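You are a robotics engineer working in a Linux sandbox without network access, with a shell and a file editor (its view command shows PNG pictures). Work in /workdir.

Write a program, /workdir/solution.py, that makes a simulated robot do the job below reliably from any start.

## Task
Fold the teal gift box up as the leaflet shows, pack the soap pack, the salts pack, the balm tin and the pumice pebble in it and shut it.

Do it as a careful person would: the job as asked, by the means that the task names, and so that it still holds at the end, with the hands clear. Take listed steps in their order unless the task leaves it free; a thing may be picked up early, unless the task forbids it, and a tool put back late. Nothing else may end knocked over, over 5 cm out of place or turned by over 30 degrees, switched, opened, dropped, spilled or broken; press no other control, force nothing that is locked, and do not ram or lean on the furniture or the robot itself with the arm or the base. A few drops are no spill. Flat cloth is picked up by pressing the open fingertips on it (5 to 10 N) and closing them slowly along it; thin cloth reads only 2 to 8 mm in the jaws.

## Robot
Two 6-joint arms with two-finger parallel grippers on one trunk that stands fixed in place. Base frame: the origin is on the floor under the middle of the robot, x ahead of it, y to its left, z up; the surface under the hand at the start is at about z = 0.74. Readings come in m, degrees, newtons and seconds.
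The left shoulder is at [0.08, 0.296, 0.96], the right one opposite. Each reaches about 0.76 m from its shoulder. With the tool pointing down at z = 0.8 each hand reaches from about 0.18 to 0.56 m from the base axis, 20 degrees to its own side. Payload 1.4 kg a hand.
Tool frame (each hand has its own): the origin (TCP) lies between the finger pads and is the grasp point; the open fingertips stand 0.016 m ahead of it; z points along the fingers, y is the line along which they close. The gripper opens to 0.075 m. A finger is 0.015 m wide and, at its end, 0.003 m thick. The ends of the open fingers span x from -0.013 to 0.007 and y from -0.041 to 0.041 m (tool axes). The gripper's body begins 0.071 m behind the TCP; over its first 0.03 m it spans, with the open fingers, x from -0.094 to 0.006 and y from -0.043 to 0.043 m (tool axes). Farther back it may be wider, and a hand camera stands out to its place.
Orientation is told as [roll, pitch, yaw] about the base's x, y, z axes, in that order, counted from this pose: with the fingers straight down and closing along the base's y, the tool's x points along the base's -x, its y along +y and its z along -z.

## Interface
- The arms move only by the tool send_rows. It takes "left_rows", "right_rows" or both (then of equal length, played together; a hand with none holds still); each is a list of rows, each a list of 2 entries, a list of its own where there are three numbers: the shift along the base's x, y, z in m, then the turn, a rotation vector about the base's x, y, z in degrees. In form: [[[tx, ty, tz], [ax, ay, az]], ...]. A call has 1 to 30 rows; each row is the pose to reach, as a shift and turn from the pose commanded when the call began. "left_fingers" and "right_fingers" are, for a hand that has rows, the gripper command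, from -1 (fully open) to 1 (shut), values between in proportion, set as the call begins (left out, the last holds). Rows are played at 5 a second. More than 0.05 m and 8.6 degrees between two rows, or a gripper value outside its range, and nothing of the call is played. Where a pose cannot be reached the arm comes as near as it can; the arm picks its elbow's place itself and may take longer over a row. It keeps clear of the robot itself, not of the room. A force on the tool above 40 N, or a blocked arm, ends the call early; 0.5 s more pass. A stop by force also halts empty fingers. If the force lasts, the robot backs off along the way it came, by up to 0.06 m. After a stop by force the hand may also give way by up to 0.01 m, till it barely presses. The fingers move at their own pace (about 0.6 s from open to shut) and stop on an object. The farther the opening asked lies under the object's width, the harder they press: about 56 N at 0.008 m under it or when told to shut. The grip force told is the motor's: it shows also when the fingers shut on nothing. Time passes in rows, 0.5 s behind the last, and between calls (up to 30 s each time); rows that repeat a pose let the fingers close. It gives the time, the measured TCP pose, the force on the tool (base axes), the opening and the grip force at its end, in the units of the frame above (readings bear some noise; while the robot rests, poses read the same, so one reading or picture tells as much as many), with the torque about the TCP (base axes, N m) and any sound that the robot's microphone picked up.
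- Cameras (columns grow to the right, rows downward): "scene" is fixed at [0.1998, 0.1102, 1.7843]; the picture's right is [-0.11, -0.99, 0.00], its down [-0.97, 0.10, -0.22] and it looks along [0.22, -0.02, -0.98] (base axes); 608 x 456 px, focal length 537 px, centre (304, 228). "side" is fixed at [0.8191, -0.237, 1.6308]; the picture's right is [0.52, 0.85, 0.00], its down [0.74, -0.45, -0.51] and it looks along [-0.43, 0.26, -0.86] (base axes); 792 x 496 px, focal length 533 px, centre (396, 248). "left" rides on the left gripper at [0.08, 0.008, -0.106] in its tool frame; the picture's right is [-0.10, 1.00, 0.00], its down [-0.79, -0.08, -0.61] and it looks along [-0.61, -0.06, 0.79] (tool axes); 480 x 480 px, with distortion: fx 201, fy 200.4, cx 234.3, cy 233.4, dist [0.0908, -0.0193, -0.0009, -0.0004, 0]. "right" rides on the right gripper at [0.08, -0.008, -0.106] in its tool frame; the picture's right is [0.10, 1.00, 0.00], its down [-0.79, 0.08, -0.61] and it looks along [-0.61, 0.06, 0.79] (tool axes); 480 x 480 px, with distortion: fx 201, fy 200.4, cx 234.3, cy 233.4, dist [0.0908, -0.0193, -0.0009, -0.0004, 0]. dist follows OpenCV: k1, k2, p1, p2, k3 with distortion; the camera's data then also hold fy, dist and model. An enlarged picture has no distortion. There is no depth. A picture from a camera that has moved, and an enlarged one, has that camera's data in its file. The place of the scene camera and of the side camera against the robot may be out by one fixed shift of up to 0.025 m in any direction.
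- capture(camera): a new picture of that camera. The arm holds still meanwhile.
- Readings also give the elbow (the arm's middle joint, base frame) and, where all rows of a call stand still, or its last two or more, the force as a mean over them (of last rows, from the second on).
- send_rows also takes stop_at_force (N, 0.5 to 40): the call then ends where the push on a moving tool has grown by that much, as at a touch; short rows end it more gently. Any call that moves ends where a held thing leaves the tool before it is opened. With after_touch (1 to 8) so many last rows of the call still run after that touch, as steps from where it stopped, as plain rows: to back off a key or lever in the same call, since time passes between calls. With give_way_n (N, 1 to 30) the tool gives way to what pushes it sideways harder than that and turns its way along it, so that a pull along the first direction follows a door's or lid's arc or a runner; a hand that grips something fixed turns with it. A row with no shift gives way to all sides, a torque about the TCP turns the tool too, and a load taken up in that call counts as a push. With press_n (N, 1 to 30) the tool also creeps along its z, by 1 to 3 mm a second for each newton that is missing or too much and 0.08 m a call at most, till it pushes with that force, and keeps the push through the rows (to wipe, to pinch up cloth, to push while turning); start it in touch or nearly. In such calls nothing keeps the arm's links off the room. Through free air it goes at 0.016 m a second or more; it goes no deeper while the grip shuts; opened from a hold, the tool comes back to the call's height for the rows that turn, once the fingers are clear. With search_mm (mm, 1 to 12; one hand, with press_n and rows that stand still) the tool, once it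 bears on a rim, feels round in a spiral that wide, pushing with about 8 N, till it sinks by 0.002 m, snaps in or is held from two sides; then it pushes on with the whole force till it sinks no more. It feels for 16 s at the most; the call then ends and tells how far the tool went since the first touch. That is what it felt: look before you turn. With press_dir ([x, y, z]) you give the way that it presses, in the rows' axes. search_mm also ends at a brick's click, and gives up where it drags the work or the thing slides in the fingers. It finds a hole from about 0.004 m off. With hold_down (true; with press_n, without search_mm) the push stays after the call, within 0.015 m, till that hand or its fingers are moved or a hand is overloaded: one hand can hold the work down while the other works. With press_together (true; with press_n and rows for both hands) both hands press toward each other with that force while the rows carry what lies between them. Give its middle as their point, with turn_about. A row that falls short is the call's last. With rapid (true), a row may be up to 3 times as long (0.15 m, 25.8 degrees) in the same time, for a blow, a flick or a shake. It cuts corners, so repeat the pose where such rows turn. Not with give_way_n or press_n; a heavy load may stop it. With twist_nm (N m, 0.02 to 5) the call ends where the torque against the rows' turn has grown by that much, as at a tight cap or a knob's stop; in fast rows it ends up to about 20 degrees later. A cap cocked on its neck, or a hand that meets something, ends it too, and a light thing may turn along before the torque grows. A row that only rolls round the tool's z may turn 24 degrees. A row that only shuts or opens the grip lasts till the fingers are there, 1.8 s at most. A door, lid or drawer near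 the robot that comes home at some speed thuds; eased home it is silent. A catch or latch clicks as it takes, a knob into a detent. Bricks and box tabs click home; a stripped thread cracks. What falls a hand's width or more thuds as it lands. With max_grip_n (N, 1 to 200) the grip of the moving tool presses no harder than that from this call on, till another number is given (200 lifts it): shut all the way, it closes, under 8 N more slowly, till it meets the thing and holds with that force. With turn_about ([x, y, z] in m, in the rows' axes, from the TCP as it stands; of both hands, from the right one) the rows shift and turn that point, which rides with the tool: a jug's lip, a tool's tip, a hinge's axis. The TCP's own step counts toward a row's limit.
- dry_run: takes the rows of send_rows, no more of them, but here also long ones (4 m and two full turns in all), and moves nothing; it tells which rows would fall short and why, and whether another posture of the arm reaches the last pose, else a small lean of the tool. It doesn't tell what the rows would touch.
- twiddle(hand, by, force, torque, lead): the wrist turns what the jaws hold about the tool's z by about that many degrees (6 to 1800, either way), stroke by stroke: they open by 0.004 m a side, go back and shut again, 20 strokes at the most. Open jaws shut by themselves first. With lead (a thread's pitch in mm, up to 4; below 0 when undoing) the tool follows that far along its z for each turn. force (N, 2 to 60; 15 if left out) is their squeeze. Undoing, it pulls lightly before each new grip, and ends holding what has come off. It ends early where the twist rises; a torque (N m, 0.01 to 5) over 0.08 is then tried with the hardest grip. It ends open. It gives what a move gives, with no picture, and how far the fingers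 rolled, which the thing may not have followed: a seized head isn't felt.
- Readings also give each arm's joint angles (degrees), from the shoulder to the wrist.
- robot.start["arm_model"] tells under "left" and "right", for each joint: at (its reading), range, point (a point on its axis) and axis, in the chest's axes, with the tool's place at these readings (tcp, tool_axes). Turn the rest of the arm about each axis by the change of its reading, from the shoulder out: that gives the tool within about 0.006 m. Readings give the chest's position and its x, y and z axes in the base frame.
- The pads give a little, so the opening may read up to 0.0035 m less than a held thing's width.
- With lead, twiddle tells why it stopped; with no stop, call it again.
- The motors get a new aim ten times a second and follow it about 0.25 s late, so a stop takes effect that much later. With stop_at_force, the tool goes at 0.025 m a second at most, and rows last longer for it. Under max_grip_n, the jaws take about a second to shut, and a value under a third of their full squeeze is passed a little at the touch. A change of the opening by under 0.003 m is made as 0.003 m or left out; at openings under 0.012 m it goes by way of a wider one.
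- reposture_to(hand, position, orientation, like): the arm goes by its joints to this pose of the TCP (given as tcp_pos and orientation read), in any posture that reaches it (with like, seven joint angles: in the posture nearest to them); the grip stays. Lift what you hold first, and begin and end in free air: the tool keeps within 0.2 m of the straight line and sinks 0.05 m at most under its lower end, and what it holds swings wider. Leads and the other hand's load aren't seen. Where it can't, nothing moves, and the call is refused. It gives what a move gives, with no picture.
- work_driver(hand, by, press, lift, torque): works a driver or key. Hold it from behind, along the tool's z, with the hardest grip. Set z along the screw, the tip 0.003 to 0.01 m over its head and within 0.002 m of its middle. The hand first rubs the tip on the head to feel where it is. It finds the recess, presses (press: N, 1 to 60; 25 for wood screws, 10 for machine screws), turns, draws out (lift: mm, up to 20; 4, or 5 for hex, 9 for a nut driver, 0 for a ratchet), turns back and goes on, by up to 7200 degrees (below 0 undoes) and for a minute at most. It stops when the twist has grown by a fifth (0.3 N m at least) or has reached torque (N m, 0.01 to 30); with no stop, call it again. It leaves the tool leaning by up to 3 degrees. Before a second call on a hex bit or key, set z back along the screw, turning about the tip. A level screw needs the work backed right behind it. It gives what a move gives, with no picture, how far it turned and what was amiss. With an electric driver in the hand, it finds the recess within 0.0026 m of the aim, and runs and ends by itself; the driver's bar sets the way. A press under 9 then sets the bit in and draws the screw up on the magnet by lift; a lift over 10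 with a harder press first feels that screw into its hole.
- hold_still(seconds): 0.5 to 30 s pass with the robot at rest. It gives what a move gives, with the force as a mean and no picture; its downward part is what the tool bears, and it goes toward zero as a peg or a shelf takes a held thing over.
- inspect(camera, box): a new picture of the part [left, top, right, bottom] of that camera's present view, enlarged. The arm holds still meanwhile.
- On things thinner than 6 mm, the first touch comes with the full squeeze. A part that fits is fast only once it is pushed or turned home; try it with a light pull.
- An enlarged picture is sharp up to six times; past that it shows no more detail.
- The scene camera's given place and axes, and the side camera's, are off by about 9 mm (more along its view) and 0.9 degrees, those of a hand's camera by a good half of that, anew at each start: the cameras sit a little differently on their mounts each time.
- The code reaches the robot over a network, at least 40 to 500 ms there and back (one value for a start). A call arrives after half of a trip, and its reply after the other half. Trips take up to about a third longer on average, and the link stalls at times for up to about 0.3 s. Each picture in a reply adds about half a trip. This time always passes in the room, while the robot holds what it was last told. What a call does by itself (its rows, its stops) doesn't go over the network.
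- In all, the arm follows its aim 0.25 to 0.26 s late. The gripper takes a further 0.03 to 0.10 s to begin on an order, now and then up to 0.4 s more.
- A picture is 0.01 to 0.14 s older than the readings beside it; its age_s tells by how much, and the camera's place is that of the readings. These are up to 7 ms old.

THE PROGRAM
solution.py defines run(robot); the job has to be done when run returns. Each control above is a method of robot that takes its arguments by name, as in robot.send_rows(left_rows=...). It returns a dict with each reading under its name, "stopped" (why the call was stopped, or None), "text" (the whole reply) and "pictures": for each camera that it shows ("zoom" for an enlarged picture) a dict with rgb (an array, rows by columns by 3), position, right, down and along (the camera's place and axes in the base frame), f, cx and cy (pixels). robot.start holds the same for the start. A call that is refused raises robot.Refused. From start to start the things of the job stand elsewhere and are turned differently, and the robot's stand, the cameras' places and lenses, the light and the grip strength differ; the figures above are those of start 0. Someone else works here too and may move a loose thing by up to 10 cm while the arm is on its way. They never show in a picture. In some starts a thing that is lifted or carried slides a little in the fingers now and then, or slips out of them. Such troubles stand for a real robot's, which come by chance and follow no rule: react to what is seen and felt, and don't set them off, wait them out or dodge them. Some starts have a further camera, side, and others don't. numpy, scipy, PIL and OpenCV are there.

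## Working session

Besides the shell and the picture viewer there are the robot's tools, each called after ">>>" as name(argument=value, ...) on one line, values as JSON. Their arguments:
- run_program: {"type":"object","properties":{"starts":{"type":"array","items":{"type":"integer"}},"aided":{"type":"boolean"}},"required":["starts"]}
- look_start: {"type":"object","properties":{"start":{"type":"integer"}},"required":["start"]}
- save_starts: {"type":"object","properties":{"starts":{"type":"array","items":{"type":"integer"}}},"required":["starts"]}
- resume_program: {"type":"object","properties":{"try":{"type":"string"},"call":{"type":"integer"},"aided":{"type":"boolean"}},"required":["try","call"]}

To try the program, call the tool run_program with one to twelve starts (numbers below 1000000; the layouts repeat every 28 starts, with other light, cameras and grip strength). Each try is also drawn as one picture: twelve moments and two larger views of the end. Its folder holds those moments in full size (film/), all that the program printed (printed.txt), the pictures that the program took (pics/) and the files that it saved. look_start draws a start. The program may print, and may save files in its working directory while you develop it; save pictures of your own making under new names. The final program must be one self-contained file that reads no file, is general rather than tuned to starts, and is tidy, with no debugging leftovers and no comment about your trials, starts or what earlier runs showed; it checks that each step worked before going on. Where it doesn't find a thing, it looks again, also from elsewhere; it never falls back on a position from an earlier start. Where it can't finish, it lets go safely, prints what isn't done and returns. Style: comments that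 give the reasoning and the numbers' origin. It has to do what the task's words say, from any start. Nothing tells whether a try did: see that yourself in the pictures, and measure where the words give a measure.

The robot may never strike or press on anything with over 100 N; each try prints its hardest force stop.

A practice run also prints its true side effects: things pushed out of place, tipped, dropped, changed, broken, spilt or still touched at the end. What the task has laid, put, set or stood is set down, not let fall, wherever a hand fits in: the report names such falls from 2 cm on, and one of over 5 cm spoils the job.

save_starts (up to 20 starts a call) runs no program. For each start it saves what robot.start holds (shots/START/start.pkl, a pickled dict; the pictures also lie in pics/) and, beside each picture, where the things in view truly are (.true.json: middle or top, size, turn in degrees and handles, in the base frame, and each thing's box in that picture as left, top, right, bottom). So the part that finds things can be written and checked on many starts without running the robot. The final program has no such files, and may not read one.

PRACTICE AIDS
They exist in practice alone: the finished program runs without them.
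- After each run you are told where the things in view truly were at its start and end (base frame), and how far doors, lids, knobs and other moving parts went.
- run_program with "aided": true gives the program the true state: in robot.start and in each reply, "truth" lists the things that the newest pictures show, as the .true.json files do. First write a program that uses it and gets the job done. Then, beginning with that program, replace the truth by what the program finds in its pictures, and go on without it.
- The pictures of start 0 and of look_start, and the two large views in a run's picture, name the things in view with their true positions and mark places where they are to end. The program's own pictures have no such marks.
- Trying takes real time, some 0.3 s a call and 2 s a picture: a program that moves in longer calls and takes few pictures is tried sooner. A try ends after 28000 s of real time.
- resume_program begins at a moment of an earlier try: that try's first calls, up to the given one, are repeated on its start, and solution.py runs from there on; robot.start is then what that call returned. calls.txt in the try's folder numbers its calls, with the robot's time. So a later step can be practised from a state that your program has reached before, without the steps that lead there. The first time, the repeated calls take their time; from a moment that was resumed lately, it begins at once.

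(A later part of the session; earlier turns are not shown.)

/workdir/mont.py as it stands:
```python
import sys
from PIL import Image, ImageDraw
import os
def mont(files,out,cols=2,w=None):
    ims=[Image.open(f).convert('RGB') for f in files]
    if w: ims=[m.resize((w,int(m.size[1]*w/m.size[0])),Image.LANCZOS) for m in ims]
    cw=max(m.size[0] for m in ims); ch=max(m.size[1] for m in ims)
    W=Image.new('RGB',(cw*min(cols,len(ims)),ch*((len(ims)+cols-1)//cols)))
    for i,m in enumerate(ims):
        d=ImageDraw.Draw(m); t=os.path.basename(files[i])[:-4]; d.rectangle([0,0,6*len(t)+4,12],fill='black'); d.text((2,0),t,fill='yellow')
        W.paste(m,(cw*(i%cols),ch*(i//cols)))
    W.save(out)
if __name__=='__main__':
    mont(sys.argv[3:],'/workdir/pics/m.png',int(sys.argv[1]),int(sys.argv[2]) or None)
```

```bash
cd /workdir && grep -v missed runs/101_start133/out.txt | cut -c1-200 | head -220
```

```text
12 edge 303.0 B[4 2 1] 
18 things sa[-7 -2 -1] ba[-8 -1  3] pu[-6 -6  4] so[-4 -2 -1] 
18 sa:-417 ba:-420 pu:-207 so:-180 
MARK a 18 T28 [483. 105. -17.]
18 flap lid flap right c[ -40.  -312.6] f[-1.  0.] lean 0 0..45 
23 pinch -4.7 slid 1 w65 g5 t0 I(-21 -2) lf4/0
24 rock w60 g8 t20 I(-22 -2) lf38/0
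31 pinch -1.5 slid -0 w56 g4 t3 I(-16 -2) lf20/15
32 rock w38 g5 t44 I(-8 -3) lf66/15
40 up w15 g5 t-0 I(-2 13) lf55/29
41 grasp w2 g56 t-2 I(-7 23) lf88/29
43 carried [418.5  58.5 -14.2] to [406.  50. -13.] B[4 1 0] lf88/88
45 carried [408.   54.2 -12.7] to [406.  50. -13.] B[4 1 1] 
49 free B[5 2 0] lf49/49
50 flap near side left c[-101.5   50. ] f[-0. -1.] lean 6 -15..40 
55 pinch -15.0 slid 2 w61 g11 t-13 I(-8 -2) lf?/49
56 rock w43 g12 t39 I(-2 2) ns58/0
62 flap near side right c[-101.5    0. ] f[-0. -1.] lean -36 0..58 lf49/50 ns?/29
68 up w15 g8 t-2 I(-4 22) lf?/48 ns56/28
69 grasp w2 g46 t-3 I(-11 35) ns85/28
71 over w2 g47 t53 I(-35 13) ns143/28 nfe-17/1 nbe-17/-0
76 free B[5 3 1] ns86/86 nfe-6/1 nbe-6/-5
MARK b 76 T147 [412.  63. -12.]
76 flap lid flap right c[ -40.  -312.6] f[-1.  0.] lean 0 -20..60 
82 up w14 g1 t-1 I(-2 5) lf70/48 ns86/87 nfe-6/4 nbe-6/-1
83 grasp w2 g56 t-1 I(-2 20) l3/0 lf85/48
85 carried [413.   54.4  -0.8] to [406.  50.   0.] B[5 3 1] lf85/88 nfe?/3
87 carried [403.8  49.3  -0.1] to [406.  50.   0.] B[5 3 0] ns85/85 nbe-6/2
91 free B[5 2 0] lf49/49
92 flap far side left c[101.5  50. ] f[ 0. -1.] lean -6 0..60 ns?/84 nfe-6/4
97 pinch -4.7 slid 7 w58 g9 t0 I(-12 -3) lf?/49 fs4/-0 ns85/82
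98 rock w41 g0 t17 I(-17 -5) fs6/-0
105 pinch -1.5 slid 0 w64 g7 t3 I(-19 -4) fs10/6
106 rock w37 g0 t46 I(-28 -13) fs6/6
113 pinch -1.5 slid 0 w67 g6 t1 I(-28 -10) fs10/7 ns85/79
114 rock w35 g0 t45 I(-29 -21) fs14/7
121 pinch -1.5 slid 1 w64 g7 t3 I(-19 -4) fs20/12 nfe-6/5
  >> 122 row 12 (left):  40 N 
122 rock w52 g0 t25 I(-12 -1) fs19/12
128 pinch -1.5 slid 2 w64 g6 t1 I(-21 -6) fs26/17
129 rock w41 g15 t48 I(-15 -16) fs74/17
  >> 131 row 2 (left):  40 N 
134 flap far side left c[101.5   0. ] f[ 0. -1.] lean 0 0..58 fs40/41
140 up w14 g4 t-0 I(0 9) fs69/41 nfe-5/4
141 grasp w2 g56 t-2 I(-5 22) fs85/41
143 over w3 g56 t55 I(-35 -2) fs146/41 ffe-24/1 fbe-25/-0
148 free B[5 3 0] fs85/86 ffe-11/-8 fbe-12/-12 nfe-5/5
MARK c 148 T298 [420.  39.   2.]
148 ear far front ear left [1, 0] top 146 
158 grip l p[112 131  31] e[0 0 0] w2.3 g56 F[1 0 4] B[5 3 0] lf49/48 fs88/86 ffe-12/-12 fbe?/-12 ns?/78 nfe?/5
161 over l p[77 49 33] e[-1 -3  0] w2.1 g56 F[ 9 -4  4] B[5 3 0] fs89/86 ffe146/-12
167 ear B[5 3 0] fs88/88 ffe87/88
167 ear near front ear left [-1, 0] top 146 
177 grip l p[-101  119   31] e[ 1  1 -1] w2.0 g56 F[-5  2  2] B[5 3 0] fs?/88 ffe?/90 ns85/79 nfe5/5 nbe-6/5
179 over l p[-84  59  34] e[ 4 -4  1] w2.0 g56 F[ 3 -4  1] B[5 3 0] nfe146/5
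185 ear B[4 3 1] fs?/89 ns85/85 nfe87/92
MARK d 185 T406 [422.  40.   1.]
185 ear far back ear right [1, -15] top 134 
195 grip r p[ 111 -131   25] e[-2  0 -7] w2.2 g47 F[ 8  2 -1] B[ 1  3 -1] lf?/49 fs88/89 ffe87/89 fbe-14/-13 ns?/85 nfe87/91
197 over r p[ 66 -63  30] e[-5 -5 -3] w2.2 g47 F[-14  -9   0] B[ 3  1 -1] fbe133/-13 ns85/85
203 ear B[4 3 0] lf?/50 fbe71/70
204 flap lid flap right c[   0.  -312.6] f[-1.  0.] lean 0 0..60 nbe-6/2
210 up w14 g1 t-0 I(0 6) lf68/49 fs87/88 ffe?/89 nfe?/92
211 grasp w2 g56 t-0 I(1 17) lf87/49
213 carried [400.8  47.9  -5.3] to [406.  50.  -6.] B[4 3 0] lf86/88 ns85/86
215 carried [405.6  50.2  -5.8] to [406.  50.  -6.] B[3 3 1] 
219 free B[4 3 1] lf50/50
219 ear far back ear right [1, 0] top 157 
224 grip r p[  62 -101   33] e[1 2 0] w2.2 g56 F[ 0 -2  2] B[4 4 1] lf50/49 ffe87/91 fbe70/70
226 over r p[ 88 -44  33] e[3 4 0] w2.0 g56 F[ 0 -1  1] B[ 9  8 -1] lf?/49 fbe155/70 nfe87/92
231 ear B[4 2 1] fbe93/98
231 ear near back ear left [-1, 0] top 157 
240 grip l p[-102 -119   34] e[ 1 -1  2] w2.2 g56 F[1 0 4] B[4 3 1] lf50/49 fs88/89 ffe?/90 fbe93/91 nbe2/3
243 over l p[-92 -62  36] e[ 0 -1  3] w2.1 g56 F[ 5 -3 -2] B[4 3 1] bw-4/0 fs?/89 nbe157/3
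249 ear B[4 3 0] fs88/88 nbe94/89
MARK e 249 T553 [412.  62.  -8.]
250 flap inner wall left c[-22.  146.5] f[-1. -0.] lean -6 0..60 lf?/49 ffe87/90
255 pinch -4.7 slid 11 w53 g7 t1 I(-9 -1) fs88/89 nfe87/90
256 rock w42 g13 t50 I(-5 2) wt3/0 iw51/0
261 flap inner wall left c[-22.  146.5] f[-1. -0.] lean -12 0..60 iw24/26 lf?/50 fs88/88 nbe94/92
267 up w16 g14 t2 I(8 19) wt4/0 iw43/25
268 grasp w2 g56 t-1 I(-5 34) wt10/0 iw78/25
270 over w2 g56 t60 I(-26 16) wt4/0 iw148/25
275 free B[4 4 0] iw88/89 ffe86/88 ns85/89
MARK f 275 T617 [432.  79.  -5.]
280 flap inner wall left c[-30.  146.5] f[-1. -0.] lean 0 0..40 ffe86/89 fbe93/93 ns85/87
286 up w14 g0 t0 I(0 3) iw86/89 fs88/89 ffe86/88
287 grasp w2 g56 t0 I(-2 14) fw10/0 iw77/89
288 front up l p[-36 111  58] e[-6  0 -6] w2.0 g56 F[-10   8  -4] B[4 3 0] fw66/0 iw58/89
296 rest l p[-55 155  86] e[-1  5 -2] w75.0 g0 F[1 0 3] B[5 4 0] fw32/33 iw72/71 fs88/88 ffe87/89 ns83/85 nfe87/88
300 B2 l p[-56  72  50] e[-1 -7  7] w30.3 g1 F[-5  5  5] B[ 4 -1  1] fw90/33 iw89/71 ffe90/89 nfe90/88
303 D l p[-52  79  22] e[ 3 -4  7] w8.3 g56 F[-2 -2 11] B[ 4 -2  1] wt55/0 iw124/71 ns88/85
308 stop r p[32 73 12] e[6 2 1] w26.4 g0 F[8 4 9] B[3 4 1] wt58/0 iw121/71
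314 press 15 l p[-54  82  54] e[1 1 3] w0.0 g42 F[-1  2 18] B[3 5 1] iw120/71
315 press 22 l p[-56  82  52] e[-1  2  1] w0.0 g41 F[ 0  1 22] B[3 5 1] wt60/0 iw119/71
  >> 316 heard: click, click
316 press 27 l p[-58  82  48] e[-3  1 -3] w0.0 g42 F[ 0  1 26] B[3 5 1] wt80/0 iw101/71 fs89/88 ns89/85
317 press 32 l p[-59  82  46] e[-4  1 -5] w0.0 g42 F[-1  1 30] B[3 5 1] 
318 press 37 l p[-60  82  45] e[-5  2 -6] w0.0 g42 F[-1  0 34] B[3 5 1] wt81/0 iw100/71
327 rolled B[5 4 0] fw90/86 wt80/89 iw99/89 lf50/50 fs?/89 fbe?/91 nbe?/92
MARK g 327 T714 [429.  80.  -4.]
331 flap lid flap right c[   0.  -312.6] f[-1.  0.] lean 28 0..40 fw90/90 lf?/50 fs89/90 fbe92/91 ns89/90 nfe90/90 nbe94/93
337 up w12 g1 t-0 I(-0 9) lf72/50 fs?/90 ffe?/90
338 grasp w2 g56 t-0 I(-0 18) lf87/50
339 lifted r p[   0 -105  232] e[ 0 -6 -8] w2.1 g55 F[ -6 -10  -8] B[3 4 0] bw80/0 l8/0 lf5/50
344 free B[5 4 0] bw6/5 lf42/39
MARK h 344 T744 [427.  80.  -4.]
344 twist [19, 23, 24, 24] 
350 scoop r p[ 120 -268   25] e[ 1  3 -2] w43.8 g0 F[11 -4 -4] B[5 4 0] lf42/41
353 wing held r p[ 126 -240  112] e[7 4 4] w2.1 g56 F[0 1 1] B[5 4 0] bw36/5
354 twisted r p[ 108 -227  127] e[2 5 3] w2.1 g56 F[11 -1 -1] B[3 4 0] bw30/5 fW64/0
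359 after twist B[5 4 0] bw12/12 fbe92/92 fW31/32
361 flap far wing right c[  97. -220.] f[ 0. -1.] lean 0 0..34 fw?/90 wt?/90 iw?/90 fs89/90 ns?/90
367 up w15 g7 t1 I(4 13) bw9/11 ffe90/90 fbe92/91 fW56/30 ns89/90 nfe?/90
368 grasp w2 g52 t0 I(1 20) fW90/30
369 over w2 g51 t33 I(-12 13) fW124/30
374 free B[4 4 1] bw9/10 lf42/40 fbe92/92 fW65/66
388 flat w15 g0 t34 I(-43 -4) fw90/90 wt80/90 iw100/90 bw-0/8 lf42/41 fs?/90 ffe?/90 fbe?/91 fW156/64 nfe90/90
394 flattened B[4 4 0] bw3/3 lf?/42 fbe92/92 fW94/93
MARK i 394 T859 [431.  86.  -5.]
395 flap near wing right c[ -97. -260.] f[-0. -1.] lean 0 -15..45 fw?/90 wt?/90 iw?/90 lf42/42 fs89/90 ffe90/90 nfe?/90
401 pinch -15.0 slid 1 w64 g8 t-14 I(-24 -1) ffe?/90 fW94/95 nfe90/90
402 rock w36 g2 t42 I(-11 -2) nW74/-0
407 flap near wing right c[ -97. -260.] f[0. 1.] lean 0 0..34 nW38/39
414 up w15 g3 t-0 I(-6 7) fW94/94 nW66/38
415 grasp w2 g56 t-1 I(-10 21) nW85/38
416 over w2 g56 t33 I(-12 4) nW123/38
421 free B[4 4 0] nW64/64
  >> 435 row 3 (right):  40 N 
441 flattened B[4 5 0] fw90/90 wt80/90 iw100/90 fs?/90 fbe?/92 fW?/95 nW72/73
  >> 457 row 3 (right): blocked (hand on something outside)
463 flattened B[4 4 1] wt79/90 nW76/77
  >> 478 row 4 (right): blocked (hand on something outside)
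484 flattened B[5 5 1] 
  >> 499 row 4 (right): blocked (hand on something outside)
505 flattened B[4 4 1] 
SETBACK 505 fold the lid's near wing the near wing does not stay folded
  >> 521 row 3 (right):  40 N 
527 flattened B[4 5 0] nW78/79
  >> 542 row 4 (right):  41 N 
548 flattened B[4 4 0] 
  >> 563 row 4 (right):  46 N 
569 flattened B[4 5 0] 
  >> 584 row 4 (right):  46 N 
590 flattened B[4 5 0] bw7/7
SETBACK 590 fold the lid's near wing the near wing does not stay folded
  >> 605 row 4 (right):  51 N 
611 flattened B[3 5 0] bw3/3
613 flap lid flap right c[ -40.  -312.6] f[-1.  0.] lean 6 0..60 fw?/90 wt?/90 fs89/90 fbe92/92 fW93/95 nfe?/90
619 up w14 g2 t-0 I(-0 10) iw?/90 lf68/41 fW93/94 nfe90/90
620 grasp w2 g57 t-0 I(-0 20) lf88/41
622 carried [427.4  49.4  -1.2] to [420.  50.   0.] B[5 6 0] lf88/88
624 carried [424.   49.4  -0.5] to [420.  50.   0.] B[4 6 1] 
626 carried [422.7  49.5  -0.2] to [420.  50.   0.] B[4 5 0] 
630 free B[4 5 0] lf50/49
  >> 645 row 6 (right): lost
651 flattened B[5 5 0] fw90/90 wt79/90 iw100/90 lf50/50 fs?/90 fbe?/92 fW?/95 nW93/94
MARK j 651 T1414 [422.  56.  -0.]
653 flap lid flap right c[   0.  -312.6] f[-1.  0.] lean 0 0..30 fw?/90 wt?/90 iw?/90 fs89/90 fbe92/92 fW93/95
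659 up w14 g0 t-1 I(-4 4) lf70/50 fW93/94
660 grasp w2 g56 t-1 I(-2 17) iw100/90 lf86/50 nfe?/90
661 over w2 g56 t24 I(-25 2) iw?/90 lf112/50 nfe90/90
666 free B[4 4 0] lf60/59
MARK k 666 T1444 [421.  54.  -0.]
671 things sa[-8 -4 -2] ba[-8 -2  3] so[-3 -4  0] pu[ -6 -10   4] fw90/90 wt79/90 iw100/90 bw?/4 fs?/90 ffe90/90 fbe?/92 ns?/89 nbe?/92
671 sa:-420 ba:-391 so:-258 pu:-237 
671 pack soap pack 10 
671 pick left lean 0 skew 0 rock 0 
673 things so[-2 -2  0] 
676 took l p[-10 286   4] e[ 0  0 -1] w49.8 g16 F[0 1 4] B[4 4 0] 
678 brought l p[35 30 72] e[-4 -3  1] w49.8 g16 F[-11   5  -1] B[4 5 0] bw4/4 lf?/61 fbe92/92 nW?/94
680 put l p[41 38  9] e[2 5 3] w49.8 g15 F[0 0 4] B[4 5 0] 
687 things sa[-8 -4 -2] ba[-8 -2  3] so[-4 -4  0] pu[ -6 -10   4] bw?/4 lf60/61 fs?/90 ffe?/90 fbe?/92 fW93/94 ns?/89 nbe?/93 nW93/94
687 sa:-421 ba:-391 so:6 pu:-236 
687 pack balm tin 10 
687 pick right lean 0 skew -90 rock 0 
689 things ba[-6 -5  3] iw?/90 bw4/3 fbe92/92 nbe93/93
692 took r p[  61 -446    3] e[-1 -2 -2] w50.7 g15 F[0 0 3] B[4 5 0] 
695 brought r p[-48 -39  70] e[-1 -3 -1] w50.7 g14 F[-9 -8  0] B[4 5 0] iw100/90 lf?/61 fs89/90 ffe90/90 fW?/94 ns89/89 nW?/94
697 put r p[-47 -36   6] e[0 0 0] w50.7 g14 F[1 0 4] B[4 5 0] 
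704 things sa[-8 -4 -1] ba[ -4  -2 -87] so[-4 -4  0] pu[ -6 -10   4] bw?/4 lf60/61 fs?/90 fbe?/92 fW93/94 ns?/89 nbe?/93 nW93/94
704 sa:-421 ba:8 so:6 pu:-237 
704 pack salts pack 8 
704 pick right lean 15 skew 0 rock 0 
706 things sa[-5 -2  0] 
709 took r p[ 157 -448    2] e[ 0  0 -2] w45.2 g16 F[-1 -2  4] B[4 5 0] 
711 brought r p[ 36 -36  68] e[-3  0 -2] w45.2 g15 F[-10  -8  -1] B[4 5 0] lf?/61 fs89/90 ffe90/90 fW?/94 ns89/89 nbe93/93 nW?/94
713 put r p[ 38 -36  11] e[-1  0  6] w45.2 g15 F[-1  0  5] B[4 5 0] 
720 things sa[-4 -4  0] ba[ -4  -2 -87] so[-4 -4  0] pu[ -6 -10   4] bw?/4 lf60/61 fs?/90 fbe?/92 fW93/94 ns?/89 nbe?/93 nW93/94
720 sa:7 ba:8 so:6 pu:-237 
720 pack pumice pebble 7 
720 pick left lean 30 skew 0 rock 0 
722 things pu[-12  -2   1] 
725 took l p[191 279   3] e[ 1 -5 -1] w43.4 g9 F[-2  0  5] B[4 5 0] ns89/89
727 brought l p[-48  28  67] e[-5 -5 -4] w41.9 g11 F[ 3 -2 -4] B[4 5 0] bw4/4 lf?/61 nbe93/93 nW?/94
  >> 728 row 5 (left): lost
729 put l p[-44  31  27] e[-1 -2 22] w0.0 g32 F[-9  3 25] B[4 5 0] 
736 things sa[-4 -4  0] ba[ -4  -4 -87] so[-4 -4 -1] pu[-6 -4 -3] bw?/4 lf60/61 fs?/90 fbe?/92 fW93/94 ns?/89 nbe?/93 nW93/94
736 sa:7 ba:7 so:-1 pu:-18 
736 pack pumice pebble 10 
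736 pick left lean 0 skew 0 rock 0 
738 things pu[-6 -5 -1] bw4/3 lf?/61 fs89/90 fbe92/92 fW?/94 ns89/89 nbe93/93 nW?/94
741 took l p[-31  31   6] e[-3  0 -2] w43.6 g16 F[1 1 2] B[4 5 0] 
743 brought l p[-47  33  68] e[-1  0 -2] w43.6 g16 F[ 7 -4 -1] B[4 5 0] 
745 put l p[-48  33   6] e[-1  0  0] w43.6 g14 F[ 0 -1  5] B[4 5 0] 
752 things sa[-4 -4  0] ba[ -4  -4 -87] pu[-4 -4  0] so[-4 -4 -1] bw?/4 lf60/61 fs?/90 ffe?/90 fbe?/92 fW93/94 ns?/89 nbe?/93 nW93/94
752 sa:7 ba:7 pu:3 so:-1 
MARK l 752 T1610 [421.  54.  -0.]
757 pinched l p[ 0 89 29] e[ 0  1 -1] w9.0 g35 F[-2  0  3] B[5 4 0] iw102/90 bw4/4 lf?/61 fs89/90 ffe90/90 fbe92/92 fW?/94 ns89/89 nbe93/93 nW?/94
764 under r p[  -4 -301    5] e[-4 -1 -1] w0.0 g43 F[ 7 -6 -4] B[5 5 0] bw?/3 lf60/61 fbe?/92 fW93/94 ns?/89 nbe?/93 nW93/94
765 up r p[ -2 -84 198] e[-2 -1 -1] w0.0 g44 F[-8 -4 -1] B[5 5 0] 
766 broken r p[  2 -63 193] e[ 2  0 -4] w0.0 g44 F[8 4 0] B[5 5 0] l16/0
771 horn l p[-1 76 49] e[-1 -1  0] w0.0 g43 F[4 1 1] B[5 5 0] wt77/90 fs?/90 ns89/89
773 ajar r p[  0 -10  82] e[ 0 -3  1] w0.0 g43 F[-9 -8  2] B[5 5 0] bw91/3 l68/0 ns?/89
775 flap 2 r p[  0 -10  83] e[ 0 -4 10] w0.0 g43 F[-5 -7  7] B[5 6 0] wt76/90 lf93/61
776 flap 5 r p[ 0 -9 74] e[ 0 -4 10] w0.0 g43 F[-5 -7 10] B[4 6 0] l72/0 lf101/61
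777 flap 8 r p[  1 -13  58] e[ 1 -8 -6] w0.0 g43 F[ 2 -2  7] B[4 6 0] bw87/3 l87/0 lf98/61
780 home r p[ 1 -5 47] e[  1 -11  -1] w0.0 g43 F[-7 -9 10] B[ 5 10  1] fw?/90 iw103/90 bw91/3 l92/0 lf89/61 ffe?/90 fbe92/92 ns90/89 nfe?/90 nbe92/93
784 end r p[-148 -533  201] e[1 1 1] w0.0 g43 F[ 4 -1  2] B[ 5 11  1] fw90/90 bw?/3 lf85/61 ffe90/90 fbe?/92 fW?/94 ns?/89 nfe90/90 nbe?/93 nW?/94
{'near front ear': 89.6, 'wall top': 76.2, 'front wall': 89.6, 'inner wall': 102.7, 'lid flap': 85.4, 'far front ear': 89.6}
```

```bash
cd /workdir && grep -n "def \|^class " src/p3.py && grep -n "def flatten" -A95 src/p3.py
```

```text
11:def shapes(name, angles):
15:def raised(pose, by, pace=0.7):
19:def pressing(pose, newtons):
23:def landing(pose):
29:def eased(way):
37:class Flap:
47:    def __init__(self, box, name, arm, along, facing, lean):
61:    def angle(self):
64:    def ray(self, angle):
67:    def vary(self, tilt):
72:    def axes(self, rock):
76:    def straddle(self, rock, width, press=0.0, inside=0.0, above=0.0, pace=0.7, pull=0.0):
82:    def inner_tip(self):
87:    def by_faces(self, angle, press=0.0, torque=0.0, pace=0.7, box=None):
94:class Front:
99:    def __init__(self, box):
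104:    def lifted(self, angle, push=0.0):
109:    def thumb(self, y, z, width, rock=0.0, push=0.0, press=0.0):
115:    def brace(self, x, y, z, width=BRACE, push=0.0, press=0.0):
121:    def ridge(self, y, z, press=0.0):
126:class Lid:
131:    def __init__(self, box):
134:    def axes(self, rock, lean=0.0):
137:    def point(self, wall, lid, along):
141:    def ramp(self, wall, reach=25.0):
146:    def touch(self, wall, lid, along, press=0.0):
150:    def wing(self, wall, angle, width=CARD, depth=20.0):
157:    def under(self, x, y, above=0.0, width=0.0):
163:    def wall(self, above):
167:    def horn(self, rock, press=0.0, back=0.0):
173:class Job:
176:    def __init__(self, robot):
188:    def go(self, arm, *poses, **options):
194:    def sink(self, arm, *poses, **options):
199:    def clamp(self, arm, pose):
207:    def dwell(self):
211:    def rest_pose(self, arm):
214:    def route(self, arm, goal, width):
220:        def column(pose, height):
228:        def across(a, b):
248:    def travel(self, arm, goal, width=OPEN):
257:    def release(self, arm):
265:    def park(self, *arms):
271:    def stand_clear(self):
276:    def obstacles(self, box, but=()):
287:    def room(self, arm, pose, width, obstacles, others=None):
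298:    def look(self, arm, slid=0.3, moved=()):
315:    def approach(self, arm, aim, width=OPEN):
325:    def sightings(self, view, middle, reach):
330:    def survey(self):
342:    def find_blank(self):
366:    def way_to(self, place):
369:    def berth(self, box):
375:    def places(self):
377:        def cost(place):
385:    def suit(self, plan, good, what):
387:        def merit(place, to_beat):
410:    def carry(self, place):
437:    def stances(self, name, box, leans):
443:    def inland(self, flap, outside=0.0):
447:    def plan_flap(self, name, box, way=(), failed=None):
458:            def free(rock):
483:    def plan_fold(self, name, box, most):
487:            def free(rock):
496:    def bite(self, flap, press):
522:    def stroke(self, flap, press):
550:    def hover(self, flap):
553:    def pry(self, flap):
574:    def start_flap(self, name):
585:    def seize(self, flap):
605:    def let_go(self, flap, angles, *moved):
612:    def fold_flap(self, name, most, least):
632:    def flatten(self, name, least):
636:        def plan(box):
674:    def plan_hold(self, arm, box, work, spots, rocks=(0,)):
689:    def hold(self, arm, work, spots, rocks=(0,), press=12):
696:    def ear_pose(self, box, name, angle, facing, lean, upright=True):
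705:    def plan_ear(self, name, box, most):
712:            def free(angle, above=0):
721:    def turn_ear(self, name, most):
730:            def poses(*ends):
734:            def over(height, pace=0.7):
766:    def pin(self, arm, aim, press):
773:    def plan_roll(self, box):
783:    def lift_front(self, front):
796:    def gather_front(self, front):
819:    def latch_front(self, front):
822:        def press(newtons):
864:    def roll_front(self):
888:    def lift_lid(self, top):
891:        def way(box):
895:        def plan(box):
908:    def twist_wing(self):
943:    def fold_wing(self, name):
949:    def plan_shut(self, box):
956:    def raise_lid(self, lid, lower):
979:    def lay_horn(self, lid):
986:    def straighten_back(self, lid):
988:        def crease(wall, behind=0.0, above=-8.0):
1000:    def tuck_flap(self, lid):
1022:    def shut(self):
1049:    def grip(self, place, yaw, lean, rock=0.0):
1054:    def opening(self, name, thing):
1058:    def margin(self, name, thing):
1066:    def plan_pack(self, name):
1078:            def room(pose, width, balls, enough):
1091:    def pick(self, name, thing):
1119:    def holds_thing(self, arm):
1122:    def bring(self, name, arm, lean, yaw):
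1124:        def spot(aside=0.0):
1148:    def pack(self, name):
1165:    def look_around(self):
1179:    def pack_all(self):
1206:    def steps(self):
1226:def run(robot):
632:    def flatten(self, name, least):
633-        """Fold a flap nearly flat, farther than a hand can turn it: the inner tip pins the card just beyond the
634-        flap's reach, and the outer tip closes over it. That tip stays far from the crease, where it needs less
635-        force than the inner one's friction holds."""
636-        def plan(box):
637-            merit, stance = self.plan_flap(name, box)
638-            return min(merit, 60 - box.numbers[2]), stance  # past 12 degrees of yaw, the wrist rocks to its stop
639-
640-        press = 20
641-        for narrow in (15, 12, 12, 12):  # which folds it to about 158 and 165 degrees
642-            if self.box[name] < 54:
643-                self.fold_flap(name, 124, 54)
644-            flap = self.suit(plan, 48, name)
645-            arm, inside, top = flap.arm, flap.length + 2, min(flap.last, 40)
646-            self.park(self.motion.other(arm))
647-            work = [flap.straddle(rock, 40, press, inside) for rock in (0, top)]
648-            if arm is self.right and self.plan_hold(self.left, self.box, work, *ON_FLOOR)[0] > 5:
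649-                self.hold(self.left, work, *ON_FLOOR)  # or the box would swing round the pressing tip
650-            self.hover(flap)
651-            start = flap.straddle(6, OPEN, press, inside)
652-            self.sink(arm, raised(start, 60), raised(start, 40), width=OPEN)
653-            self.go(arm, *landing(start))
654-            for width, rocks in ((56, (18, 24, 30)), (44, (top,)), (26, (top,)), (narrow, (top, 3 * narrow - 10))):
655-                poses = [flap.straddle(rock, width, press, inside) for rock in rocks]
656-                if not self.go(arm, *poses, width=width, squeeze=20, wait=2):
657-                    press -= 2.5  # the joints' friction adds to the force at which the robot stops
658-                    break
659-            else:
660-                tip(flap, "flat")  #D
661-                self.dwell()
662-            self.go(arm, raised(arm.goal, 0), raised(arm.goal, 65, 0.4))
663-            self.go(arm, arm.goal, width=OPEN)
664-            self.release(self.left)
665-            self.look(arm, 5, [shapes(name, range(30, 130, 3))])
666-            note("flattened B%s" % berr())  #D
667-            if flap.angle > least:
668-                return
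669-        if flap.angle < least - 8:
670-            raise GiveUp(f"the {name} does not stay folded")
671-
672-    # --------------------------------------------------------------------------------------------- ears
673-
674-    def plan_hold(self, arm, box, work, spots, rocks=(0,)):
675-        """Where to press on the box, clear of the poses in which the other hand will work: (room, spot, axes)."""
676-        other = self.motion.other(arm)
677-        others = np.vstack([other.balls(q + other.wound(q, pose.load), 40)
678-                            for pose in work for q in [other.solve(pose)]])
679-        others, obstacles, plans = others[others[:, 3] > 10], self.obstacles(box), []
680-        for spot, yaw, lean, rock in itertools.product(spots, range(0, 360, 30), (0, -12, 15, 28), rocks):
681-            axes = turn(EX * rock) @ turn(heading(yaw + 90) * lean) @ tool_axes(-EZ, heading(yaw))
682-            pose = box.pose(vec(*spot, CARD + 1), axes)
683-            room = min(self.room(arm, pressing(pose, 12), 0, obstacles, others), 25)
684-            if room > 0:
685-                room = min(room, arm.comfort([raised(pose, 60)]))
686-            plans.append((room - 0.05 * abs(lean), vec(*spot, CARD + 1), axes))
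687-        return max(plans, key=lambda plan: plan[0])
688-
689-    def hold(self, arm, work, spots, rocks=(0,), press=12):
690-        """Pin the box at whichever of some spots leaves the other hand most room for its work."""
691-        _, spot, axes = self.plan_hold(arm, self.box, work, spots, rocks)
692-        room = _  #D
693-        note("hold %s %s z%s x%s %.0f" % (arm.name, spot[:2], axes[:, 2], axes[:, 0], room), room < 5 or VERBOSE)  #D
694-        self.pin(arm, lambda: self.box.pose(spot, axes), press)
695-
696-    def ear_pose(self, box, name, angle, facing, lean, upright=True):
697-        """An ear between the pads, from above, with its side so far short of upright that it clears the floor."""
698-        panel = PANELS[name]
699-        up = PANELS[panel.parent].out
700-        held = box.copy({panel.parent: 88 if "far" in name else 85, name: angle})
701-        grip = panel.crease + up * 6 + panel.out * (37 + 7 * facing)  # the pads must not reach over the hinge
702-        pose = held.on(name, grip, turn(EZ * lean) @ tool_axes(-up, panel.out * facing))
703-        return pose if upright else pose._replace(p=box.on(name, grip, DOWN).p)
704-
705-    def plan_ear(self, name, box, most):
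706-        """The arm and grip with which the wrist can roll an ear farthest."""
707-        plans, obstacles = [], self.obstacles(box, [name]) - [0, 0, 0, 8]  # the fingers may brush the side
708-        nearer = self.left if "front" in name else self.right
709-        # The left hand, when it pins the box for a stiff ear, leaves the right one no room at the front.
710-        arms = [nearer] if "front" in name and box[name] < 15 else self.arms
711-        for arm, facing, lean in itertools.product(arms, (1, -1), (0, 15, -15, 30, -30)):
712-            def free(angle, above=0):
713-                pose = self.ear_pose(box, name, angle, facing, lean, not above)
714-                return self.room(arm, raised(pose, above), CARD, obstacles) > 1 and arm.solve(pose)[2] > 38
715-
716-            angles = np.linspace(box[name], most, 16) if free(box[name], 35) else []
717-            top = max(itertools.takewhile(free, angles), default=0)
718-            plans.append((top + 3 * (arm is nearer) - abs(lean) / 3, (top, arm, facing, lean)))
719-        return max(plans, key=lambda plan: plan[0])
720-
721-    def turn_ear(self, name, most):
722-        """Fold an ear in and over to the given angle, from which it springs back to a little over half of it."""
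723-        reached, side = 0, PANELS[name].parent
724-        for _ in range(5):
725-            top, arm, *grip = self.suit(lambda box: self.plan_ear(name, box, most), min(reached + 90, most - 9), name)
726-            helper, first = self.motion.other(arm), self.box[name]
727-            note("ear %s %s %s top %.0f" % (name, arm.name, grip, top))  #D
```

```bash
cd /workdir && ls runs/101_start133 | head; ls runs/101_start133/pics | wc -l; sed -n 420,470p runs/101_start133/calls.txt | cut -c1-260
```

```text
calls.txt
film
film.png
mark_a.pkl
mark_b.pkl
mark_c.pkl
mark_d.pkl
mark_e.pkl
mark_f.pkl
mark_g.pkl
490
420 913.3 s inspect
421 913.5 s capture
422 921.8 s send_rows
423 928.5 s send_rows
424 929.9 s send_rows
425 929.9 s inspect
426 930.1 s capture
427 932.8 s send_rows
428 938.9 s send_rows
429 939.0 s inspect
430 939.1 s capture
431 940.9 s send_rows
432 943.5 s send_rows
433 945.9 s send_rows
434 947.3 s send_rows
435 948.6 s send_rows
436 949.6 s send_rows
437 951.2 s send_rows
438 952.6 s send_rows
439 953.8 s send_rows
440 953.9 s inspect
441 954.0 s capture
442 961.4 s send_rows
443 962.8 s send_rows
444 970.9 s send_rows
445 977.6 s send_rows
446 979.0 s send_rows
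447 979.1 s inspect
448 979.3 s capture
449 982.0 s send_rows
450 988.3 s send_rows
451 988.4 s inspect
452 988.5 s capture
453 990.3 s send_rows
454 992.9 s send_rows
455 995.3 s send_rows
456 996.7 s send_rows
457 998.4 s send_rows
458 999.4 s send_rows
459 1001.5 s send_rows
460 1002.7 s send_rows
461 1003.9 s send_rows
462 1004.0 s inspect
463 1004.2 s capture
464 1011.6 s send_rows
465 1013.3 s send_rows
466 1022.1 s send_rows
467 1028.8 s send_rows
468 1030.2 s send_rows
469 1030.2 s inspect
470 1030.4 s capture
```

```bash
cd /workdir && ls runs/101_start133/film runs/101_start133/pics | head -60; sed -n 1,12p runs/101_start133/printed.txt | cut -c1-200; sed -n 37,92p src/p3.py
```

```text
runs/101_start133/film:
00_0s.png
01_47s.png
02_87s.png
03_165s.png
04_264s.png
05_400s.png
06_622s.png
07_809s.png
08_999s.png
09_1238s.png
10_1456s.png
11_1715s.png

runs/101_start133/pics:
000_left.json
000_left.png
000_right.json
000_right.png
000_scene.json
000_scene.png
000_side.json
000_side.png
004_scene.json
004_scene.png
006_left.json
006_left.png
007_right.json
007_right.png
010_left.json
010_left.png
011_right.json
011_right.png
013_left.json
013_left.png
014_right.json
014_right.png
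019_zoom.json
019_zoom.png
020_zoom.json
020_zoom.png
021_zoom.json
021_zoom.png
022_zoom.json
022_zoom.png
025_zoom.json
025_zoom.png
026_right.json
026_right.png
035_zoom.json
035_zoom.png
036_right.json
036_right.png
045_zoom.json
045_zoom.png
046_right.json
046_right.png
054_zoom.json
054_zoom.png
056_zoom.json
class Flap:
    """One hand's poses at a flap, in the plane across its crease.

    The jaws straddle the flap: the inner fingertip is on the box's side of the crease, the outer pad at the free
    edge. `rock` leans the hand towards the box; `lean` tilts it along the crease, which only helps the reach.
    """

    INSIDE = 20.0  # where the inner tip comes down; closing draws it about 8 mm towards the crease
    STEEP = 24.0  # from this angle on, the closing jaws turn a flap upright

    def __init__(self, box, name, arm, along, facing, lean):
        self.box, self.name, self.arm, self.lean = box, name, arm, lean * facing
        panel = PANELS[name]
        self.out = panel.out
        self.crease = panel.crease + panel.axis * along
        self.length = panel.length
        self.wide = panel.length + self.INSIDE + 7  # the opening with which the jaws come down
        self.facing, self.sense = panel.axis * facing, facing
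        self.tilt, self.twist = 0.0, 0.0
        self.dip, self.last = 0.0, 40.0  # how far the hand may rock either way
        self.steep = self.STEEP
        self.level = -4.7  # the rock at which both fingertips bear, one on the card and one on the table

    @property
    def angle(self):
        return self.box[self.name]

    def ray(self, angle):
        return self.out * cos(angle) + EZ * sin(angle)

    def vary(self, tilt):
        """Lean a little more or less, and turn the pad so that its lower corner meets the edge first."""
        self.tilt = tilt * self.sense
        self.twist = np.clip((self.lean * self.sense + tilt) / 6, -1, 1)

    def axes(self, rock):
        x = self.facing - self.ray(rock) * sin(self.twist)
        return turn(self.ray(rock) * (self.lean + self.tilt)) @ tool_axes(self.ray(rock - 90), x)

    def straddle(self, rock, width, press=0.0, inside=0.0, above=0.0, pace=0.7, pull=0.0):
        """The inner tip `inside` the crease, pressing, and pulling towards the box."""
        tip = self.crease - self.out * inside + EZ * (above + CARD / 2)
        jaw, corner = self.ray(rock) * width, self.ray(rock + 90) * 5 * abs(sin(self.lean))
        return self.box.pose(tip + jaw / 2 + corner, self.axes(rock), -EZ * press - self.out * pull, tip, pace=pace)

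    def inner_tip(self):
        pose = self.arm.pose
        across = pose.R[:, 1] @ self.box.axes
        return self.box.from_base(pose.p) - across * np.sign(across @ self.out) * self.arm.width / 2

    def by_faces(self, angle, press=0.0, torque=0.0, pace=0.7, box=None):
        """The flap at this angle, with its outer 22 mm between the pads."""
        box = (box or self.box.pressed()).copy({self.name: angle})
        pose = box.on(self.name, self.crease + self.out * (self.length - 22), self.axes(-90))
        return pose._replace(load=np.r_[-EZ * press, box.axes @ cross(self.out, EZ) * torque], pace=pace)
```

View /workdir/runs/101_start133/film.png

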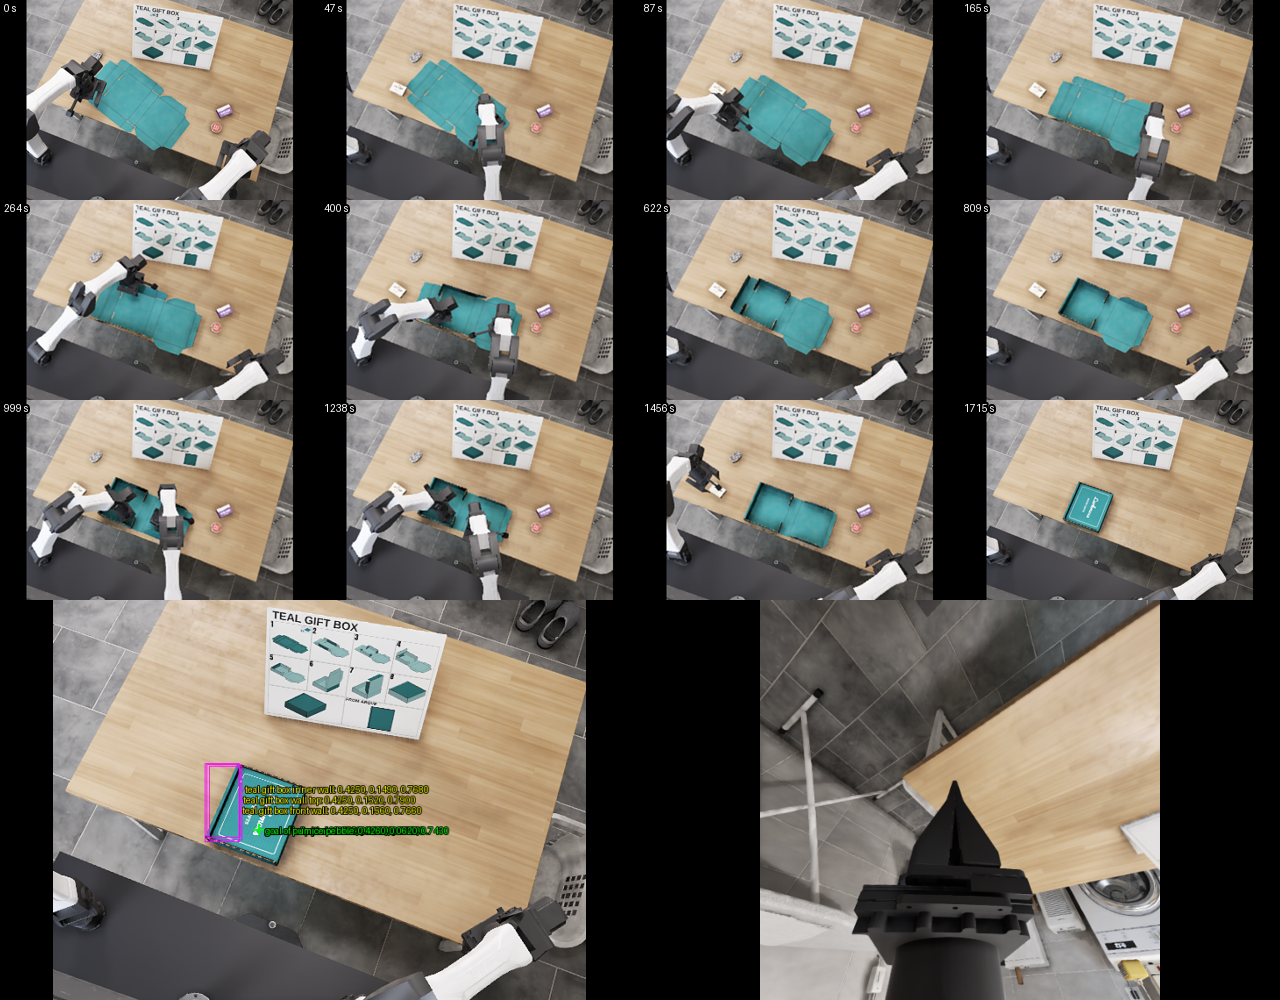

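```bash
cd /workdir && python3 mont.py 2 760 runs/101_start133/film/08_999s.png runs/101_start133/film/09_1238s.png runs/101_start133/pics/440_zoom.png runs/101_start133/pics/441_right.png; cat src/p1.py | sed -n 95,308p
```

```text
# A finger is a triangular plate with a flat pad at y = 0; its edge on the camera's side is straight.
FINGER = np.vstack([ball_row([2, 1, -3], [1, 4, -26], (3, 5), 5), ball_row([-4, 1, -3], [-19, 4, -26], (3, 5), 5),
                    ball_row([-1, 6, -34], [-8, 15, -70], (7, 15), 4),
                    ball_row([-22, 6, -34], [-42, 15, -70], (7, 15), 4), [[-75, 15, -77, 13]]])
HAND_ABOVE_TIPS = np.vstack([PALM, FINGER, FINGER])[:, 2] < -50
# Middle and half size of the crossbar that carries the arms.
CROSSBAR, CROSSBAR_REACH = vec(0, 0, 855), vec(150, 420, 38)


def hand_balls(pose, width):
    finger = FINGER + [0, width / 2, 0, 0]
    balls = np.vstack([PALM, finger, finger * [1, -1, 1, 1]])
    balls[:, :3] = balls[:, :3] @ pose.R.T + pose.p
    return balls


class Arm:
    """Kinematics and state of one arm. Joints: swing, shoulder, elbow, wrist pitch, wrist lean, roll."""

    # Sizes and ranges from robot.start["arm_model"]. The elbow is kept from stretching fully, where the
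    # robot's own solver could flip it.
    UPPER, FORE, LINK, CRANK = 264.0, 252.3, 74.0, 13.76
    WRIST = vec(-44, 0, -182.3)
    LOW, HIGH = vec(-145, -87, 20, -87, -80, -117), vec(145, 117, 174, 87, 80, 117)
    # The joints act as springs (N m per radian) and stick within a band of their aim (degrees).
    STIFFNESS = vec(80, 80, 80, 10, 10, 10)
    STICKING = vec(0.42, 1.5, 0.8, 1.0, 0.85, 0.8)
    DROOP = vec(0, 0.2, 0.1, 0, 0, 0)
    # The robot keeps these balls round palm and camera off its body; dry_run tells where it begins to refuse.
    GUARD = np.array([[-41.0, 0, -75, 85], [85, 0, -127, 32]])

    def __init__(self, name, reply):
        self.name = name
        self.side = 1 if name == "left" else -1
        self.mount = vec(*reply["chest position"]) * 1000 + vec(60, 300 * self.side, 0)
        # True joint angles less the read ones, and what the arm's flexing adds; both kept up by the hand camera.
        self.offset, self.shift = np.zeros(6), np.zeros(3)
        self.pin = None  # the pose in which this arm holds the box down, if it does
        self.read(reply)
        self.restart()

    def read(self, reply):
        axes = Rotation.from_euler("xyz", reply[self.name + "_orientation"], degrees=True).as_matrix() @ DOWN
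        self.joints = self.solve(Pose(vec(*reply[self.name + "_tcp_pos"]) * 1000 + self.shift + axes @ TIP, axes))
        self.width, self.squeeze = reply[self.name + "_gripper_width"] * 1000, reply[self.name + "_gripper_force"]

    def restart(self):
        """Take the measured pose as the commanded one, as the robot does with both arms after a stop."""
        self.command = self.aim = self.joints
        self.sense = np.zeros(6)
        self.load = np.zeros(6)
        self.doubt = 1.0

    def trim(self, part=None):
        """At rest in free air, what the arm misses its aim by is an error in the reckoned command: all of it after
        a stop or a slow descent, and else in part, as the joints stick unevenly."""
        if self.slack(self.aim) > 3 and self.aim[2] > 35:  # not where the robot may have fallen short of the command
            miss, self.doubt = (self.joints - self.aim) * (part or self.doubt), max(self.doubt / 2, 0.3)
            self.command, self.aim = self.command + miss, self.aim + miss

    @property
    def base(self):
        return self.mount + self.shift

    @property
    def pose(self):
        return self.chain(self.joints + self.offset)[0]

    @property
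    def goal(self):
        return self.chain(self.aim + self.offset)[0]._replace(load=self.load)

    def chain(self, q):
        """The tool's pose, and each joint's axis with a point on it."""
        out, across = heading(q[0]), heading(q[0] + 90)
        points = [self.base, self.base + 20 * out]
        for length, pitch in ((self.UPPER, q[1]), (self.FORE, q[1] + q[2] - self.CRANK), (self.LINK, q[1:4].sum())):
            along = out * sin(pitch) + EZ * cos(pitch)
            points.append(points[-1] + length * along)
        x = cross(across, along)
        z = along * cos(q[4]) + across * sin(q[4])
        axes = tool_axes(z, x * cos(q[5]) + cross(z, x) * sin(q[5]))
        pose = Pose(points[-1] - axes @ self.WRIST, axes)
        return pose, np.array([EZ, across, across, across, -x, z]), np.array(points + points[-1:])

    def solve(self, pose):
        """Joint angles for a pose; out of reach, the elbow's angle falls below its range."""
        wrist = pose.p + pose.R @ self.WRIST - self.base
        swing = atan2(wrist[1], wrist[0])
        out, z = heading(swing), pose.R[:, 2]
        pitch = atan2(z @ out, z[2]) % 360
        u = vec(wrist @ out - 20, wrist[2]) - self.LINK * vec(sin(pitch), cos(pitch))
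        c = (u @ u - self.UPPER ** 2 - self.FORE ** 2) / (2 * self.UPPER * self.FORE)
        bend = np.degrees(np.arccos(np.clip(c, -1, cos(4))))
        shoulder = atan2(*u) - atan2(self.FORE * sin(bend), self.UPPER + self.FORE * cos(bend))
        x = out * cos(pitch) - EZ * sin(pitch)
        return vec(swing, shoulder, bend + self.CRANK, pitch - shoulder - bend - self.CRANK,
                   np.degrees(np.arcsin(z @ heading(swing + 90))), atan2(cross(x, pose.R[:, 0]) @ z, x @ pose.R[:, 0]))

    def slack(self, q):
        return min((q - self.LOW).min(), (self.HIGH - q).min())

    def balls(self, q, width):
        """Upper arm (the first five), forearm, wrist and hand."""
        pose, axes, points = self.chain(q)
        fore, back = turn(axes[1] * self.CRANK) @ unit(points[3] - points[2]), axes[4]
        return np.vstack([ball_row(points[1], points[2], 42, 5), ball_row(points[3] - 245 * fore, points[3], 37, 7),
                          ball_row(points[3] + 30 * back, points[4] + 40 * back, 32, 3),
                          [[*(points[4] + 70 * back), 38]], hand_balls(pose, width)])

    def present_balls(self):
        return self.balls(self.joints + self.offset, self.width)

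    def clearance(self, q, width, obstacles=None):
        """Room left to the crossbar that carries the arms, and to some balls."""
        balls, pose = self.balls(q, width), self.chain(q)[0]
        guarded = np.vstack([balls[5:], np.column_stack([self.GUARD[:, :3] @ pose.R.T + pose.p, self.GUARD[:, 3]])])
        outside = np.maximum(np.abs(guarded[:, :3] - self.shift - CROSSBAR) - CROSSBAR_REACH, 0)
        room = (norm(outside) - guarded[:, 3]).min()
        return room if obstacles is None else min(room, gap(balls, obstacles) - 5)

    def comfort(self, poses, width=OPEN, obstacles=None):
        """Degrees of joint travel or mm of room, whichever is less, to spare over some poses."""
        qs = [self.solve(pose) for pose in poses]
        spare = min(self.slack(q - self.offset) for q in qs)
        short = max((norm(self.chain(q)[0].p - pose.p) for q, pose in zip(qs, poses) if q[2] < self.LOW[2]), default=0)
        if spare < short:
            return spare - short
        return min(spare, *(self.clearance(q - self.offset + self.wound(q, pose.load), width, obstacles) - 10
                            for q, pose in zip(qs, poses)))

    def wound(self, q, load):
        """How far the joints' springs must be wound up for the tool to exert a load."""
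        pose, axes, points = self.chain(q)
        return np.degrees((cross(axes, pose.p - points) @ load[:3] / 1000 + axes @ load[3:]) / self.STIFFNESS)

    def order(self, q, load):
        """The joint command that brings the true joints to q and makes the tool exert the load there."""
        aim = q - self.offset
        self.sense = np.clip(self.sense + (aim - self.aim) / 0.2, -1, 1)  # friction turns over within 0.4 degrees
        self.aim, self.load = aim, load
        command = aim + self.STICKING * self.sense - self.DROOP + self.wound(q, load)
        return np.clip(command, self.LOW - [0, 0, 3, 0, 0, 0], self.HIGH)


class Motion:
    """Turns waypoints into rows."""

    ROW_MM, ROW_DEGREES = 46.0, 8.2  # a little under the limits of send_rows
    ROW_NEWTONS = 10.0

    def __init__(self, robot):
        self.robot = robot
        self.left, self.right = self.arms = [Arm(name, robot.start) for name in ("left", "right")]
        self.clicks = 0  # heard so far

    def other(self, arm):
        return self.right if arm is self.left else self.left

    def rows_between(self, a, b):
        return max(norm(b.p - a.p) / self.ROW_MM, norm(turn_of(b.R @ a.R.T)) / self.ROW_DEGREES,
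                   norm(b.load - a.load) / self.ROW_NEWTONS)

    def move(self, paths, **options):
        """Straight lines through each arm's waypoints, the arms in step. False if the call was cut short."""
        last = {arm: arm.goal for arm in paths}
        tracks = {arm: [] for arm in paths}
        for i in range(max(map(len, paths.values()))):
            goals = {arm: path[min(i, len(path) - 1)] for arm, path in paths.items()}
            count = int(max(self.rows_between(last[arm], b) / b.pace for arm, b in goals.items())) + 1
            for arm, b in goals.items():
                a = last[arm]
                swing = turn_of(b.R @ a.R.T)
                for part in np.arange(1, count + 1) / count:
                    q = arm.solve(Pose(a.p + (b.p - a.p) * part, turn(swing * part) @ a.R))
                    tracks[arm].append((q, a.load + (b.load - a.load) * part))
            last = goals
        return self.play(tracks, **options)

    def play(self, tracks, width=None, squeeze=200, wait=0):
        """Run through lists of (true joint angles, load). The jaws start for the width as the call begins."""
        commands = {arm: [arm.command] for arm in tracks}
        for i in range(max(map(len, tracks.values())) + wait):
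            orders = {arm: arm.order(*track[min(i, len(track) - 1)]) for arm, track in tracks.items()}
            count = 1 + int(max(self.rows_between(arm.chain(commands[arm][-1])[0], arm.chain(q)[0])
                                for arm, q in orders.items()))
            for arm, q in orders.items():
                commands[arm] += list(np.linspace(commands[arm][-1], q, count + 1)[1:])
        for first in range(1, max(map(len, commands.values())), 30):
            call = {}
            for arm, qs in commands.items():
                a = arm.chain(arm.command)[0]
                poses = [arm.chain(q)[0] for q in qs[first:first + 30]]
                call[arm.name + "_rows"] = [[((b.p - a.p - (b.R - a.R) @ TIP) / 1000).tolist(),
                                             turn_of(b.R @ a.R.T).tolist()] for b in poses]
                if width is not None and first == 1:
                    call[arm.name + "_fingers"] = float(np.clip(1 - 2 * width / OPEN, -1, 1))
                    call["max_grip_n"] = squeeze
            reply = self.robot.send_rows(**call)
            self.clicks += reply["text"].count("click")
            cut = False
            for arm in self.arms:
                arm.read(reply)
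                if arm in tracks:
                    arm.command = commands[arm][first:first + 30][-1]
                if reply["stopped"] or arm.name + " hand out of reach" in reply["text"]:
                    arm.restart()
                    cut = True
            if cut:
                return False
        track_log(tracks)  #D
        return True

Traceback (most recent call last):
  File "/workdir/mont.py", line 14, in <module>
    mont(sys.argv[3:],'/workdir/pics/m.png',int(sys.argv[1]),int(sys.argv[2]) or None)
    ~~~~^^^^^^^^^^^^^^^^^^^^^^^^^^^^^^^^^^^^^^^^^^^^^^^^^^^^^^^^^^^^^^^^^^^^^^^^^^^^^^
  File "/workdir/mont.py", line 5, in mont
    ims=[Image.open(f).convert('RGB') for f in files]
         ~~~~~~~~~~^^^
FileNotFoundError: [Errno 2] No such file or directory: 'runs/101_start133/pics/440_zoom.png'
```

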